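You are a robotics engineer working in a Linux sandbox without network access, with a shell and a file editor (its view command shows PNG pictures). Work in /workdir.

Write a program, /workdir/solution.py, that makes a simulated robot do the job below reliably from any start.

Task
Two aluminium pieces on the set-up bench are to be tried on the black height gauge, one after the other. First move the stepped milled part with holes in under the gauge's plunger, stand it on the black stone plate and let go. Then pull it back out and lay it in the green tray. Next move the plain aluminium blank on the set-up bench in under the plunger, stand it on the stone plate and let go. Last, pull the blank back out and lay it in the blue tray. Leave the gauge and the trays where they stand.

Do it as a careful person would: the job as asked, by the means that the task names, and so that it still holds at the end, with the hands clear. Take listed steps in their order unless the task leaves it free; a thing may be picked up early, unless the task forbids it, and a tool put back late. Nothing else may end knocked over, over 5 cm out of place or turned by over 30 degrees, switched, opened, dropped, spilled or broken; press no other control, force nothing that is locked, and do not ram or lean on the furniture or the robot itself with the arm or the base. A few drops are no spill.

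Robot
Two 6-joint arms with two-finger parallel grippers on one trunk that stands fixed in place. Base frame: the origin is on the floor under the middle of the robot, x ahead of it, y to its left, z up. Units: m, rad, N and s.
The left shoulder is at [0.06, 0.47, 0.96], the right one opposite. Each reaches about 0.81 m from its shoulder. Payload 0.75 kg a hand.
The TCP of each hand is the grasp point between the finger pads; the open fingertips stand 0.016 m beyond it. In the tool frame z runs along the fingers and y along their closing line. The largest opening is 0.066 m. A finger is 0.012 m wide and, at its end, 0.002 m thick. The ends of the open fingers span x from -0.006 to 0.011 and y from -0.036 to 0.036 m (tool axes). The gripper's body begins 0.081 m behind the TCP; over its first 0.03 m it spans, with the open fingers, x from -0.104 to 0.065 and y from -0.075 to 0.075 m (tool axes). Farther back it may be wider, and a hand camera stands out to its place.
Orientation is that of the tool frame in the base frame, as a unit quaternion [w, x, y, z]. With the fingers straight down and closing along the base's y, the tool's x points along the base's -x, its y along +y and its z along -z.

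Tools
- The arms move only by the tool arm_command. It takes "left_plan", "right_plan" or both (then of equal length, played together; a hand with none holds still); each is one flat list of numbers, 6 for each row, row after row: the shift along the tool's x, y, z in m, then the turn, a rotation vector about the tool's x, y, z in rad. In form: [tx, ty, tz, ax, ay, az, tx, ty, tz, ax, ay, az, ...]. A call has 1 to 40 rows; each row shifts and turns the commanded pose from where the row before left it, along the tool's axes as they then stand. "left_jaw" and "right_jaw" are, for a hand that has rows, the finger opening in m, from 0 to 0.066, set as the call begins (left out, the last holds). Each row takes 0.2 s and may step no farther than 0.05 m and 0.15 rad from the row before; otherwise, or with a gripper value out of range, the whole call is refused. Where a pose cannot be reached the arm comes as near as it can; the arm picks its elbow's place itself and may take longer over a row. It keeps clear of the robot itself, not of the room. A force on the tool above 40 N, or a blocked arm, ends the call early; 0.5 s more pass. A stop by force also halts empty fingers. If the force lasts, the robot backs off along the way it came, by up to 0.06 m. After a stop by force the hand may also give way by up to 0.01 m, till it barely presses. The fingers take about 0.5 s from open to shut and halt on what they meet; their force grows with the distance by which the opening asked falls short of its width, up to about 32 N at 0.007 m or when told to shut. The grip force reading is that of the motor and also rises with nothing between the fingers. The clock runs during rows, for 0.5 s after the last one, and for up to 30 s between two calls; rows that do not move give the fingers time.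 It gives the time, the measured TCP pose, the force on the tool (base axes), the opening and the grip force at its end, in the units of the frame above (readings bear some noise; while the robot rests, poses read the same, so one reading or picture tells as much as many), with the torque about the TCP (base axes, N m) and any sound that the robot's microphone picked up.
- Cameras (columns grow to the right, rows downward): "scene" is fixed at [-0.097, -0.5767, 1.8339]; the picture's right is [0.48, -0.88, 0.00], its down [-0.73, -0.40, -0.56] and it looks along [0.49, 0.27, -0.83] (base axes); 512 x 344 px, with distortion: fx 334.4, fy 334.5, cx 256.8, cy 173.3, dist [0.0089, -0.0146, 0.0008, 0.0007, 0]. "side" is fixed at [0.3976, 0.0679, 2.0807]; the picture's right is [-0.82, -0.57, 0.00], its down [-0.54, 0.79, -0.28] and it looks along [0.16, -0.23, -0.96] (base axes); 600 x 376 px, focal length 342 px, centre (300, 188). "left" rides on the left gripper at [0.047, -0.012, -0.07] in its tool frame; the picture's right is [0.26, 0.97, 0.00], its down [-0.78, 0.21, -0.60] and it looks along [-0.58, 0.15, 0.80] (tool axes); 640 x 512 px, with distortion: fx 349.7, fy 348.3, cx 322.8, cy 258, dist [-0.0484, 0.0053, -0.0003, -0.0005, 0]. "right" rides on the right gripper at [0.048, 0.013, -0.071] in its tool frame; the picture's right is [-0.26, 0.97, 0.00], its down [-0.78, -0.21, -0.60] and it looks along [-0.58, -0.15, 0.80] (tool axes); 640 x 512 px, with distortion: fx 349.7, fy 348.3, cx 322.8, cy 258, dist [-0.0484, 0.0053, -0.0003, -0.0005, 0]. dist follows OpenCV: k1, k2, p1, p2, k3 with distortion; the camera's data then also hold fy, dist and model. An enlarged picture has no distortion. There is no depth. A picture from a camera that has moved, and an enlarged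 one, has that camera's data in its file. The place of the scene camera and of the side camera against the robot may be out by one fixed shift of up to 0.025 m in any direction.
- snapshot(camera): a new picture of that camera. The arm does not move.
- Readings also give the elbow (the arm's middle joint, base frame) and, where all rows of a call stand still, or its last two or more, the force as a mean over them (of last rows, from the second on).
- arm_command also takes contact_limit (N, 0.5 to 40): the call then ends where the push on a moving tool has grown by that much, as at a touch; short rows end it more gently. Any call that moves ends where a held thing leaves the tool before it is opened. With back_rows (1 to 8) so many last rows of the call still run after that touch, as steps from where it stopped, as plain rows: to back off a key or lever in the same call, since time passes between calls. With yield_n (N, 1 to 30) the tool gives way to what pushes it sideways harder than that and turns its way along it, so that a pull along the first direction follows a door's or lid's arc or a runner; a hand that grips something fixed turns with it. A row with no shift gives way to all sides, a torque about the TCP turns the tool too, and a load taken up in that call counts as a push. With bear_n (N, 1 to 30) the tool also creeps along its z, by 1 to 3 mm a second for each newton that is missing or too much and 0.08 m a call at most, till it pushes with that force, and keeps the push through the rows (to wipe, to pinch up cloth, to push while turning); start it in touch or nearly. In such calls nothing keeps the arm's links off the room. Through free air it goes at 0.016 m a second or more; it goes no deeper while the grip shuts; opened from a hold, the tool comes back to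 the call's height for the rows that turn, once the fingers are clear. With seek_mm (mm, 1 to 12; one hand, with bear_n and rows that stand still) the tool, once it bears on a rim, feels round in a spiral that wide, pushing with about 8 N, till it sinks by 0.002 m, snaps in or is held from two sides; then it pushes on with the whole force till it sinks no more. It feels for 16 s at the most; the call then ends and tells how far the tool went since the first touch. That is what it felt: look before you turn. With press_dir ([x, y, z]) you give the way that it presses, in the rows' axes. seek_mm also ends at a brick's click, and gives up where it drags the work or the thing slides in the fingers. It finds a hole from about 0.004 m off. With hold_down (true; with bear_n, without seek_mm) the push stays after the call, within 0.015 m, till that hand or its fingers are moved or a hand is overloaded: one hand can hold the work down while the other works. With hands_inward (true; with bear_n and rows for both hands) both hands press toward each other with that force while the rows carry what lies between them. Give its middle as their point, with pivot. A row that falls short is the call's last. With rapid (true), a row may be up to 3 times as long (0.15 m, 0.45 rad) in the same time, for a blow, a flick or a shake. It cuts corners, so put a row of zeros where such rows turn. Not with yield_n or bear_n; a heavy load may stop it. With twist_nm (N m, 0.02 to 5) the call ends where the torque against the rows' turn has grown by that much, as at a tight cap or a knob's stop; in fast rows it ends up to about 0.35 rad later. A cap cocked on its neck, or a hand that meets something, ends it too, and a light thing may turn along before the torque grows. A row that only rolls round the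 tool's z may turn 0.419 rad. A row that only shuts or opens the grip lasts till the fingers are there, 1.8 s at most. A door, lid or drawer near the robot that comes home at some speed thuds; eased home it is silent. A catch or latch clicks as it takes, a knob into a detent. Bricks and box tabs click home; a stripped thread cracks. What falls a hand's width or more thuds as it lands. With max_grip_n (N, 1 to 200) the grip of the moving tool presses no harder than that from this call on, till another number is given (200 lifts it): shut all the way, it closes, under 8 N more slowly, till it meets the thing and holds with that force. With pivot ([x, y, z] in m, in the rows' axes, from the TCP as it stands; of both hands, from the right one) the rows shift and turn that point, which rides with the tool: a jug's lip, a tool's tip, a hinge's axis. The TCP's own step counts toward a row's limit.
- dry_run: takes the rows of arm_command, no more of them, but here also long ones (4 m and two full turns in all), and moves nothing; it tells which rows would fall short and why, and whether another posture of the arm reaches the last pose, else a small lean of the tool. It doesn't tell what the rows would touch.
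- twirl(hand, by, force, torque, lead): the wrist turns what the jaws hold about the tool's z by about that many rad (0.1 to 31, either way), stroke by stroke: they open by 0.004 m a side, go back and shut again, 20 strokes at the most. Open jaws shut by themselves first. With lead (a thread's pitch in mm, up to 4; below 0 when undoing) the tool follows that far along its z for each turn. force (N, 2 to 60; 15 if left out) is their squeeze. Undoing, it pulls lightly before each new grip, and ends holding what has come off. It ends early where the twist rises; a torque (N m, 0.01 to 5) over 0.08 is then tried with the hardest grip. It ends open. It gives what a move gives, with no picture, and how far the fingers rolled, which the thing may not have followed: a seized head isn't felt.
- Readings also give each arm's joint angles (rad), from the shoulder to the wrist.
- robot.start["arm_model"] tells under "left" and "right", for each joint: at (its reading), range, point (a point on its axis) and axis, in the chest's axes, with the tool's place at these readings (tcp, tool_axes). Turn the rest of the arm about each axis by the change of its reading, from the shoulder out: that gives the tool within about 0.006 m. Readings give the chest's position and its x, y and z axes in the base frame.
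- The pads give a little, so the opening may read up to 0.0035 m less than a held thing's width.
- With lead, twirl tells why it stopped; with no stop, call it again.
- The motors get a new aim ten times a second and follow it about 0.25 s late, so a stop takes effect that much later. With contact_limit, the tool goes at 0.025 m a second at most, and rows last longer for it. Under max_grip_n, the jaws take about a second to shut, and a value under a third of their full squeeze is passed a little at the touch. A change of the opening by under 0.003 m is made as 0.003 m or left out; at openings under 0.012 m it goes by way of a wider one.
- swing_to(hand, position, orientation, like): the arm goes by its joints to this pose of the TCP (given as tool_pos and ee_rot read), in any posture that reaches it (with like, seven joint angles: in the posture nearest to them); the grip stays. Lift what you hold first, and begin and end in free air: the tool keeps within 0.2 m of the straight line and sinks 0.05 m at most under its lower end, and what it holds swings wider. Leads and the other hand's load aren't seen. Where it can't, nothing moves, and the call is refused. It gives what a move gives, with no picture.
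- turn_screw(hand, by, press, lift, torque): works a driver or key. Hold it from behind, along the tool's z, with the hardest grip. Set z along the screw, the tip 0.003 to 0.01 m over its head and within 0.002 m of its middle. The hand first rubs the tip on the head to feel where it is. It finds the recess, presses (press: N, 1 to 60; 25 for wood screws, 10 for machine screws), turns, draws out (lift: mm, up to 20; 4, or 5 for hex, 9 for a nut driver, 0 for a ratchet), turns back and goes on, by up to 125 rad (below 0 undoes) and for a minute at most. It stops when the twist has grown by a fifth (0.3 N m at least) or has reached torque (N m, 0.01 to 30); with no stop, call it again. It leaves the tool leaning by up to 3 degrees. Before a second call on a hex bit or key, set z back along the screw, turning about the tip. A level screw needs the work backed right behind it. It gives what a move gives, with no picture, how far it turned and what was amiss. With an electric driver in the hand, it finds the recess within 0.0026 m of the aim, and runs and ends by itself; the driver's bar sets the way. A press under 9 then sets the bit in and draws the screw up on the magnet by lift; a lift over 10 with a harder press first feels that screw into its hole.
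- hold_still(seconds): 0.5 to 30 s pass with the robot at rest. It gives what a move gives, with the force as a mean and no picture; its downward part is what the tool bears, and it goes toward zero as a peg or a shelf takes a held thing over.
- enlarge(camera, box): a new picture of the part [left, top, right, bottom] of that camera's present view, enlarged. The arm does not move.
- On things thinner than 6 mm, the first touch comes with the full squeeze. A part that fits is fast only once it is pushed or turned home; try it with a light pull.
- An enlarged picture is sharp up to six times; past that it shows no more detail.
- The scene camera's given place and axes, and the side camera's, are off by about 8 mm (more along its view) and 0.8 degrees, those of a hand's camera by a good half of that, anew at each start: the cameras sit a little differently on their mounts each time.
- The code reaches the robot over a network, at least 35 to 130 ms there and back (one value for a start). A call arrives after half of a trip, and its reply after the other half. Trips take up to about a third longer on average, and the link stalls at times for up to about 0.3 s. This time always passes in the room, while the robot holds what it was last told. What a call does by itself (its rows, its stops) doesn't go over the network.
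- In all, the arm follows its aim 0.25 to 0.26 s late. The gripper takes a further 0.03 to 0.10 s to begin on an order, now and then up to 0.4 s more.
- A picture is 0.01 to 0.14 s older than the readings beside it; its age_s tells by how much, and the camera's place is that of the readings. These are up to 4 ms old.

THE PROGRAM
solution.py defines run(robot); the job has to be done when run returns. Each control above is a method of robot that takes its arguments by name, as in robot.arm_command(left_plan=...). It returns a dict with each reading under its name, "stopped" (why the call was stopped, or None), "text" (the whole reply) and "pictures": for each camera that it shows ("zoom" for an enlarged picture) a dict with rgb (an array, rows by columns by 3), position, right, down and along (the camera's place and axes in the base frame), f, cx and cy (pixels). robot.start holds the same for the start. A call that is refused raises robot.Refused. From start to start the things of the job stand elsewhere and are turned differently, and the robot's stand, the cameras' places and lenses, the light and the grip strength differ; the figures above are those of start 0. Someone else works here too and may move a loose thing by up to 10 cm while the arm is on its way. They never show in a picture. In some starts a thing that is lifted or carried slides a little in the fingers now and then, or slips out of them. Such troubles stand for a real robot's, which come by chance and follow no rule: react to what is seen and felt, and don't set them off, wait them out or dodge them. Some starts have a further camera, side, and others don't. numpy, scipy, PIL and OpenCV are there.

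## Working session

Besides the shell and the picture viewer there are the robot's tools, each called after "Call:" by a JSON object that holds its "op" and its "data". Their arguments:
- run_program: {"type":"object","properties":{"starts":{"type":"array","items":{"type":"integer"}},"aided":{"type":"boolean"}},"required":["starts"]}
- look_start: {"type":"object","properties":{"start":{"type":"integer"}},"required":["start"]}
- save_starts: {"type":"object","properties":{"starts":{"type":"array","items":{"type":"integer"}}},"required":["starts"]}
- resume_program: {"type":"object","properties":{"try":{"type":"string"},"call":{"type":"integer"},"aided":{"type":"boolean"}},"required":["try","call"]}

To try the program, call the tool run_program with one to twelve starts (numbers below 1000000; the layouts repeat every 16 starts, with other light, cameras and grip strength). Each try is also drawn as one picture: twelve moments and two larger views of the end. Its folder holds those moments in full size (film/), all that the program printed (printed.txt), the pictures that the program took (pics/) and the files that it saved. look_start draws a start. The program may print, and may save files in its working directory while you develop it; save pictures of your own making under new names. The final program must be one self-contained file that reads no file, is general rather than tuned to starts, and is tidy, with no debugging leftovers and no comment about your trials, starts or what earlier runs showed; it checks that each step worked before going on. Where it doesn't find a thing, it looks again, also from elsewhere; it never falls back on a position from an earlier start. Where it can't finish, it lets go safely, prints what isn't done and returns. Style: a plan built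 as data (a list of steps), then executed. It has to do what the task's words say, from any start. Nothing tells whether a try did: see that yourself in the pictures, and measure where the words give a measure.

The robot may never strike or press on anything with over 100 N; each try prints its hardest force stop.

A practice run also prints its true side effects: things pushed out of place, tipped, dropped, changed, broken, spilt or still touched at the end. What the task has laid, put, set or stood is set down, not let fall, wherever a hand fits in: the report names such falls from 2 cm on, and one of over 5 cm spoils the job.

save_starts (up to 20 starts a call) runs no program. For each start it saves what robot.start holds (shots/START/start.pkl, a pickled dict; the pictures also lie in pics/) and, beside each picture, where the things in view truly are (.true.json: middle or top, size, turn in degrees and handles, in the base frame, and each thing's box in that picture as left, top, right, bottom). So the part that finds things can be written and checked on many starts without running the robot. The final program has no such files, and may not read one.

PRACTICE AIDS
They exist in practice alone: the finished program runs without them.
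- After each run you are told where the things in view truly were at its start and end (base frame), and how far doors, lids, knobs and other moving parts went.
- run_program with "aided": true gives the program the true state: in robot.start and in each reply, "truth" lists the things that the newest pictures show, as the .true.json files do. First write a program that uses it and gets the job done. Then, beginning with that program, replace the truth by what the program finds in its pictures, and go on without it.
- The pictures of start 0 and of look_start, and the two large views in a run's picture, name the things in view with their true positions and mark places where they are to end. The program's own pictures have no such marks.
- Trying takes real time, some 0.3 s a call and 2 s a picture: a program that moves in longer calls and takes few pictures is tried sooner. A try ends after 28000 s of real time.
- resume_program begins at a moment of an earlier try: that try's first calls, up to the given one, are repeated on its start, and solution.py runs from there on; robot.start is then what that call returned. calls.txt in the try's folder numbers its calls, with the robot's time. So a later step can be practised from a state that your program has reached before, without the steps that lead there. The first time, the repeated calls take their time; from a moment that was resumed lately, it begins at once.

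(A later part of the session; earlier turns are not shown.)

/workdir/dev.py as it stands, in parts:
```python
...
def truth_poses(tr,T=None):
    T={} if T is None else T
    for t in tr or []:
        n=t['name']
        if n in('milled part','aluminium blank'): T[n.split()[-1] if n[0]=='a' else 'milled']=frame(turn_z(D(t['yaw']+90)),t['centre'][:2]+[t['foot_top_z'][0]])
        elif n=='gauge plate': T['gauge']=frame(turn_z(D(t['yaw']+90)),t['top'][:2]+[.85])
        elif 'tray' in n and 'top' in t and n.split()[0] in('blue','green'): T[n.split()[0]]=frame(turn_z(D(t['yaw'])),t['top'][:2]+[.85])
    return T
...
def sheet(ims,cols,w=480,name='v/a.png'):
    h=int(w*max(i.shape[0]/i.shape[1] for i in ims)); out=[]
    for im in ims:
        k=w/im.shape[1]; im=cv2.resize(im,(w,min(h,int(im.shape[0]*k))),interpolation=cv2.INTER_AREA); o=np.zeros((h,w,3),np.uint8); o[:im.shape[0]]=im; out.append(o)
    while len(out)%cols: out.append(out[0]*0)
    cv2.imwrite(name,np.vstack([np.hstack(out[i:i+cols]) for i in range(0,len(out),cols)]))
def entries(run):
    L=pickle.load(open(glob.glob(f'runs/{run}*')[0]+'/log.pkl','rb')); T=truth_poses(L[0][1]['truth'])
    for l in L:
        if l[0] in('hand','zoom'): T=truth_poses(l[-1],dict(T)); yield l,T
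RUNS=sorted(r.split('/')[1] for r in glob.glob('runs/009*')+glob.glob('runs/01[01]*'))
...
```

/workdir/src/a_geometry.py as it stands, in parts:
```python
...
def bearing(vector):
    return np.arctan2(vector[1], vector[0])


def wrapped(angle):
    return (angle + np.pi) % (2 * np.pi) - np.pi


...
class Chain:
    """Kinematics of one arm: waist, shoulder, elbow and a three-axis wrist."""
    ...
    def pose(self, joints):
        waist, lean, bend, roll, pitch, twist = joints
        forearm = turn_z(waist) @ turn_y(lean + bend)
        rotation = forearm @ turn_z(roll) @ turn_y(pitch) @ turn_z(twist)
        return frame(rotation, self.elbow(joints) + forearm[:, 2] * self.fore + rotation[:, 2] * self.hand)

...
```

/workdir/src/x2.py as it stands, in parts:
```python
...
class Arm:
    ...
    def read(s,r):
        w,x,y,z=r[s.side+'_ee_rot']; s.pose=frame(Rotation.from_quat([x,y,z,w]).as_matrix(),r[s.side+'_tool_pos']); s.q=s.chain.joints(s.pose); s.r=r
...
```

```bash
cd /workdir && cat summ.py t7.py t8.py t9.py show.py && python3 - <<'E'
exec(open('dev.py').read())
for s in range(16):
    st=pickle.load(open(f'shots/{s}/start.pkl','rb'))
    T={}
    for f in sorted(glob.glob(f'shots/{s}/**/*.true.json',recursive=True)):
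        j=json.load(open(f))
        T=truth_poses(j if isinstance(j,list) else j.get('things',j),T)
    ch=Chain(st['arm_model']['right'],np.array(st['chest position']))
    print(s,'sh',(ch.shoulder*1000).round(),'side' in st['pictures'],' '.join(f"{k}({T[k][0,3]*1000:.0f},{T[k][1,3]*1000:.0f};{np.degrees(wrapped(2*bearing(T[k][:3,0]))/2):.0f})" for k in ('blank','milled','blue','gauge','green') if k in T))
E
```

```text
import pickle, json, sys, numpy as np, cv2
starts=[int(a) for a in sys.argv[1:]] or range(16)
for s in starts:
    d=pickle.load(open(f'shots/{s}/start.pkl','rb'))
    t=json.load(open(f'shots/{s}/pics/000_scene.true.json'))
    print('==',s, 'L',d['left_tool_pos'],'R',d['right_tool_pos'], 'chest',d['chest position'], list(d['pictures']), 'scene',d['pictures']['scene']['position'], d['pictures']['scene']['rgb'].shape, d['pictures']['scene']['f'], 'sh', d['arm_model']['right']['point'][1])
    for th in t['things']:
        if 'moves' in th and 'switch' not in th['name']: continue
        print('   ',th['name'], th.get('centre',th.get('top')), th.get('size'), th.get('yaw'), th.get('foot_top_z',''))
exec(open('dev.py').read())
def grid(c,r,step,z):
    a=np.arange(-r,r+1e-9,step); g=np.array(np.meshgrid(a,a)).reshape(2,-1).T; return np.c_[g+c[:2],np.full(len(g),z)]
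YAWS=np.arange(18)*np.pi/18
ims=[];mounts={}
for run in RUNS:
    for l,T in entries(run):
        B=bodies(T); tag=l[2]
        if l[0]=='zoom' and sys.argv[1]=='z':
            keys={'blank':['blank'],'blue':['milled'],'pieces':['blank','milled']}.get(tag,[])
            v=View(l[3],camera_pose(l[3])); doubt=np.array([.012]*3+[.012]*3); marks=[]; cam=v.pose
        elif l[0]=='hand' and sys.argv[1]=='h':
            keys=['blank'] if 'blank' in tag or tag=='over' else ['milled'] if 'milled' in tag else []
            if not keys: continue
            C=inverse(l[4])@camera_pose(l[3]); v=View(l[3],C)
            f=find_camera(v,C[:3,3],np.array([.003]*3+[.006]*3),[fingers(l[5])])
            for s in(1,-1): v.pose=f.camera; v.cover(finger_corners(l[5],s))
            v.pose=l[4]@f.camera; doubt=np.array([.007]*3+[.03]*3); marks=[B['blue'],B['gauge']]
            fc=find_camera(v,l[4][:3,3],doubt,marks); cam=v.pose
            if fc and fc.quality>.55: cam=fc.camera
            else: marks=[]
        else: continue
        for key in keys:
            b=B[key]; t=time.time(); piv=b.place if l[0]=='zoom' else l[4][:3,3]
            u=v.pixels(b.place+[0,0,.02]); H,W=v.free.shape
            if not(0<u[0]<W and 0<u[1]<H): continue
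            spots=grid(b.place,.15,.005,b.place[2]); spots=spots[(B['blue'].distance(spots+[0,0,.005])>.018)&(spots[:,0]<.8)]
            f=find_body(v,cam,piv,doubt,marks,b,spots,YAWS); t=time.time()-t
            o=B['milled' if key=='blank' else 'blank']
            far=spots[(np.linalg.norm(spots-f.pose[:3,3],axis=1)>.06)&(np.linalg.norm(spots-o.place,axis=1)>.06)]
            g=find_body(v,cam,piv,doubt,marks,b,far,YAWS)
            e=difference(f.pose,b.pose); dy=np.degrees(wrapped(2*(bearing(f.pose[:3,0])-bearing(b.pose[:3,0])))/2)
            bad=np.linalg.norm(e[:2])>(.06 if l[0]=='zoom' else .012) or abs(dy)>5
            print(run[-7:],l[1][:5],tag[:11].ljust(11),key[:3],'q%.2f s%4.1f'%(f.quality,f.strain),'| %.2f |'%(g.quality),e[:2]*1e3,'%.1f'%dy,*([] if l[0]=='zoom' else ['%.2f'%fc.quality if fc else None,difference(f.camera@inverse(v.pose)@l[4],l[4])*[1e3,1e3,1e3,57,57,57]]),'BAD'*int(bad))
            if bad or f.quality<.55 or g.quality>.5: ims.append(overlay(v,f.camera,[(m,m.pose) for m in marks]+[(b,f.pose),(b,g.pose)],run[-7:]+tag+' %.2f %.2f'%(f.quality,g.quality),flip=l[0]=='hand'))
print(t)
if ims: sheet(ims[:12],4,480)
exec(open('dev.py').read())
out={}
for run in RUNS:
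    mounts={}
    for l,T in entries(run):
        if l[0]!='hand' or l[2] in('start','rod near','rod up'): continue
        B=bodies(T); C=inverse(l[4])@camera_pose(l[3]); v=View(l[3],C,.625)
        if l[1] not in mounts: mounts[l[1]]=find_camera(v,C[:3,3],np.array([.003]*3+[.006]*3),[fingers(l[5])]).camera
        v.pose=mounts[l[1]]
        for s in(1,-1): v.cover(finger_corners(l[5],s),3)
        v.pose=l[4]@v.pose; t=time.time()
        f=find_camera(v,l[4][:3,3],np.array([.008]*3+[.05]*3),list(B.values()))
        if f: out.setdefault((run,l[1]),[]).append((l[2],l[4],f.camera@inverse(mounts[l[1]]),f.quality))
print(time.time()-t)
pickle.dump(out,open('cal.pkl','wb'))
exec(open('dev.py').read())
out=pickle.load(open('cal.pkl','rb')); S=np.r_[[1e3]*3,[57.3]*3]
st=pickle.load(open('shots/1/start.pkl','rb')); R=[]
for (run,side),obs in out.items():
    ch=Chain(st['arm_model'][side],np.array(st['chest position'])); obs=[o for o in obs if o[3]>.6]
    if side=='left' or len(obs)<4: continue
    A=[];y=[]
    for tag,rd,tr,q in obs:
        j=ch.joints(rd); A.append(np.array([difference(ch.pose(j+np.eye(6)[k]*1e-5),ch.pose(j))/1e-5 for k in range(6)]).T*S[:,None]); y.append(difference(tr,rd)*S)
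    W=np.r_[[1/2.]*3,[1/.4]*3]; AA=np.vstack([a*W[:,None] for a in A]+[np.eye(6)/.08]); x=np.linalg.lstsq(AA,np.r_[np.concatenate([v*W for v in y]),np.zeros(6)],rcond=None)[0]
    res=np.array([v-a@x for a,v in zip(A,y)]); y=np.array(y); R.append(res)
    print(run[-7:],len(obs),'offs',np.degrees(x),'rms',res.std(0),'const',y.std(0))
    if run[-2:] in('22','27'):
        for o,v,r in zip(obs,y,res): print('    ',o[0].ljust(12),'%.2f'%o[3],v,r)
print(np.vstack(R).std(0)); print([(k[0][-2:],o[0],round(o[3],2)) for k,v in out.items() for o in v if o[3]<=.6])
import cv2,sys,glob,numpy as np
# show.py run cols width idx...
run=glob.glob(f'runs/{sys.argv[1]}*')[0]; cols=int(sys.argv[2]); w=int(sys.argv[3])
ims=[]
for a in sys.argv[4:]:
    for f in sorted(glob.glob(f'{run}/pics/{int(a):03d}_*.png') if a.isdigit() else glob.glob(f'{run}/{a}')):
        im=cv2.imread(f)
        if f.endswith(('_left.png','_right.png')): im=im[::-1,::-1]
        h=int(w*.8); k=min(w/im.shape[1],h/im.shape[0]); im=cv2.resize(im,None,fx=k,fy=k,interpolation=cv2.INTER_AREA if k<1 else cv2.INTER_CUBIC)
        o=np.zeros((h,w,3),np.uint8); o[:im.shape[0],:im.shape[1]]=im[:h,:w]
        cv2.putText(o,f.split('/')[-1][:-4],(4,16),0,.55,(0,255,255),1); ims.append(o)
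while len(ims)%cols: ims.append(ims[0]*0)
cv2.imwrite('v/a.png',np.vstack([np.hstack(ims[i:i+cols]) for i in range(0,len(ims),cols)]))
0 sh [  60. -470.  960.] True blank(635,-707;-82) milled(622,-450;-90) blue(652,-400;-90) gauge(632,-175;0) green(647,144;3)
1 sh [  60. -470.  960.] True blank(547,-514;-52) milled(610,-343;90) blue(640,-293;-90) gauge(620,-68;0) green(604,265;84)
2 sh [  60. -470.  960.] True blank(592,-424;-15) milled(610,-268;90) blue(640,-218;-90) gauge(620,7;0) green(591,435;-89)
3 sh [  60. -470.  960.] True blank(560,-432;-5) milled(610,-241;-90) blue(640,-191;-90) gauge(620,34;0) green(609,348;-5)
4 sh [  60. -470.  960.] True blank(577,-511;13) milled(610,-266;90) blue(640,-216;-90) gauge(620,9;0) green(604,413;12)
5 sh [  60. -470.  960.] True blank(597,-447;-55) milled(559,-300;90) blue(589,-250;-90) gauge(569,-25;0) green(599,262;-88)
6 sh [  60. -470.  960.] True blank(606,-421;-88) milled(660,-198;90) blue(690,-148;-90) gauge(670,77;0) green(647,454;-5)
7 sh [  60. -470.  960.] True blank(675,-326;-69) milled(628,-150;90) blue(658,-100;-90) gauge(638,125;0) green(658,420;-90)
8 sh [  60. -470.  960.] True blank(636,-460;-24) milled(638,-200;-90) blue(668,-150;-90) gauge(648,75;0) green(640,417;-76)
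9 sh [  60. -470.  960.] True blank(665,-463;-37) milled(644,-200;90) blue(674,-150;-90) gauge(654,75;0) green(609,405;81)
10 sh [  60. -470.  960.] True blank(587,-480;-53) milled(610,-285;-90) blue(640,-235;-90) gauge(620,-10;0) green(640,285;-90)
11 sh [  60. -470.  960.] True blank(616,-469;80) milled(572,-300;90) blue(602,-250;-90) gauge(582,-25;0) green(602,270;-90)
12 sh [  60. -470.  960.] True blank(566,-440;-89) milled(578,-200;-90) blue(608,-150;-90) gauge(588,75;0) green(611,377;86)
13 sh [  60. -470.  960.] True blank(662,-474;77) milled(610,-313;90) blue(640,-263;-90) gauge(620,-38;0) green(613,316;-17)
14 sh [  60. -470.  960.] True blank(610,-476;6) milled(610,-257;-90) blue(640,-207;-90) gauge(620,18;0) green(606,394;5)
15 sh [  60. -470.  960.] True blank(726,-435;-17) milled(610,-306;-90) blue(640,-256;-90) gauge(620,-31;0) green(620,332;-83)
```

View /workdir/start0/pics/000_scene.png

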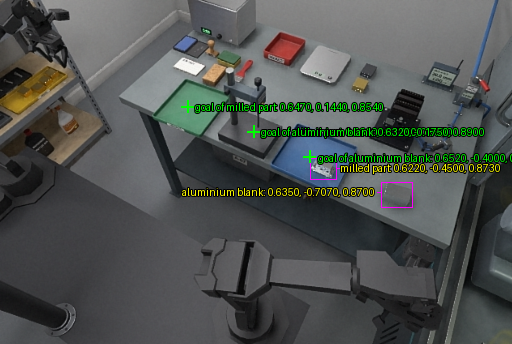

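```bash
cd /workdir && python3 - <<'E'
exec(open('dev.py').read())
st=pickle.load(open('shots/1/start.pkl','rb'))
print([t for t in json.load(open('shots/1/pics/000_scene.true.json'))['things'] if 'plunger' in t['name'] or 'gauge' in t['name']])
print(st['arm_model']['right']['range'])
rows=[]
for run in RUNS:
    L=pickle.load(open(glob.glob(f'runs/{run}*')[0]+'/log.pkl','rb'))
    ch=Chain(st['arm_model']['right'],np.array(st['chest position']))
    for l in L:
        if l[0]=='move':
            _,side,slack,moved,e,q,err,F=l
            rows.append(np.r_[RUNS.index(run),side=='left',slack,moved,e,q,err])
R=np.array(rows); slack,moved,e,q,err=R[:,2:8],R[:,8:14],R[:,14:20],R[:,20:26],R[:,26:32]
print(len(R),'err rms mm',np.sqrt((err**2).mean(0))*1e3)
fa=q[:,1]+q[:,2]
hz=np.array([ch.pose(x)[:3,2] for x in q]); hr=(hz[:,0]*np.cos(q[:,0])+hz[:,1]*np.sin(q[:,0]))
for j in range(6):
    for s in(1,-1):
        m=(slack[:,j]==s)&(moved[:,j]>.03)
        A=np.c_[np.ones(m.sum()),np.sin(q[m,1]),np.sin(fa[m]),hr[m]]
        x=np.linalg.lstsq(A,e[m,j]*1e3,rcond=None)[0]
        print(j,s,m.sum(),'mean %.1f sd %.1f'%(e[m,j].mean()*1e3,e[m,j].std()*1e3),x,'res %.1f'%(e[m,j]*1e3-A@x).std(), 'by run',np.array([np.mean((e[m,j]*1e3-A@x)[R[m,0]==k]) if (R[m,0]==k).any() else 0 for k in range(len(RUNS))]))
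E
```

```text
[{'name': 'gauge plate', 'top': [0.62, -0.068, 0.89], 'size': [0.09, 0.11], 'yaw': -90.0}, {'name': 'gauge plunger', 'centre': [0.62, -0.068, 1.081], 'handles': [[0.62, -0.068, 1.136]], 'moves': 'slides', 'axis': [0.0, 0.0, 1.0], 'now': -0.0, 'shut_open': [0.0, 0.07], 'box': [305, 148, 323, 204]}, {'name': 'gauge data button', 'centre': [0.62, -0.086, 1.044], 'handles': [[0.62, -0.088, 1.044]], 'moves': 'slides', 'axis': [0.0, 1.0, 0.0], 'now': -0.0, 'shut_open': [0.0, 0.002], 'box': [305, 179, 310, 185]}, {'name': 'height gauge', 'centre': [0.62, -0.033, 0.995], 'size': [0.2, 0.15, 0.29], 'yaw': -90.0, 'tilt': 0, 'foot_top_z': [0.85, 1.14], 'box': [270, 123, 355, 247]}]
[[-3.05433, 3.05433], [-1.81514, 1.22173], [0.0, 0.0], [0.03491, 3.10669], [-3.05433, 3.05433], [-1.8326, 2.19911], [-3.05433, 3.05433]]
268 err rms mm [ 3.7  3.1  7.6 10.9 16.4  8.3]
0 1 70 mean -0.3 sd 5.9 [-35.8   5.2  31.7   5.9] res 5.3 by run [ 6.1 -5.3  1.1 -0.4  3.5 -0.2  1.4 -0.7 -1.6 -1.6 -1.2]
0 -1 99 mean -3.2 sd 4.4 [ 1.7  0.3 -4.6 -1.5] res 4.4 by run [-1.6 -6.8  0.5  0.9 -1.3  1.   0.6 -2.1  2.1  1.5  1.6]
1 1 101 mean -2.3 sd 10.0 [ 16.7  -4.8 -17.3   2.7] res 9.8 by run [ 8.6  1.6 -1.9  0.3 -5.6 -2.6 -2.5  4.4 -5.3 -2.7 -3.2]
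1 -1 95 mean -32.5 sd 14.4 [ 29.  -29.1 -46.2 -17.9] res 6.2 by run [ 2.8  4.3 -4.5 -0.6  1.7 -0.  -1.3 -3.2 -0.5  1.8 -1.8]
2 1 103 mean 3.8 sd 6.5 [-53.    6.9  54.6   2.8] res 5.9 by run [ 8.   1.2  1.3 -1.   1.6 -2.3 -1.6  0.4 -2.  -1.8 -1.3]
2 -1 105 mean -16.9 sd 24.0 [-304.4  -24.5  303.5   15.2] res 22.3 by run [  1.3   6.2  -0.2  -9.5   3.9   3.7  -3.7 -13.7   7.2  -5.2   7.9]
3 1 77 mean 8.3 sd 9.9 [-22.7   1.7  31.1  -0.4] res 9.8 by run [ 0.3 12.3 -3.4 -2.2  1.3 -1.4 -4.   2.5 -3.9  4.2 -5.1]
3 -1 59 mean -2.5 sd 13.1 [-86.8  -1.1  87.5   0.4] res 12.9 by run [-11.3  23.7  -1.6  -6.2  -2.2  -4.1   0.  -15.7   3.8   1.3  -3.8]
4 1 92 mean 5.0 sd 11.5 [ 150.3    2.6 -145.3  -10.1] res 10.6 by run [-1.5 -1.2 -2.4  2.1  1.4 -1.6  1.5  8.9 -8.1  4.2 -2.9]
4 -1 119 mean -6.7 sd 5.3 [ 31.1  -6.3 -36.1   0. ] res 4.7 by run [-1.  -1.6 -0.3  1.4 -3.6 -1.  -0.2  0.7  2.3  3.4  0.3]
5 1 87 mean 1.9 sd 14.7 [ 138.2   16.6 -144.6   -4.9] res 12.3 by run [  3.4  -8.2  -0.7   3.8   3.9   1.5  -3.   14.8 -10.2   1.2   0.2]
5 -1 89 mean -5.0 sd 9.2 [ 14.8  -2.7 -19.5   1.5] res 9.1 by run [ 0.6 -7.9  5.7 -5.5 -0.1  0.1  0.8 -1.3  2.4 -4.3  3.6]
```

```bash
cd /workdir && python3 - <<'E'
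exec(open('dev.py').read())
ims=[]
for s in (13,7,1,11):
    st=pickle.load(open(f'shots/{s}/start.pkl','rb'))
    for c in('scene','side'):
        im=st['pictures'][c]['rgb'][:,:,::-1].copy(); im=(255*(im/255)**.7).astype(np.uint8); cv2.putText(im,f'{s} {c}',(4,18),0,.6,(0,255,255),2); ims.append(im)
sheet(ims,2,640)
E
```

```text
(no output)
```

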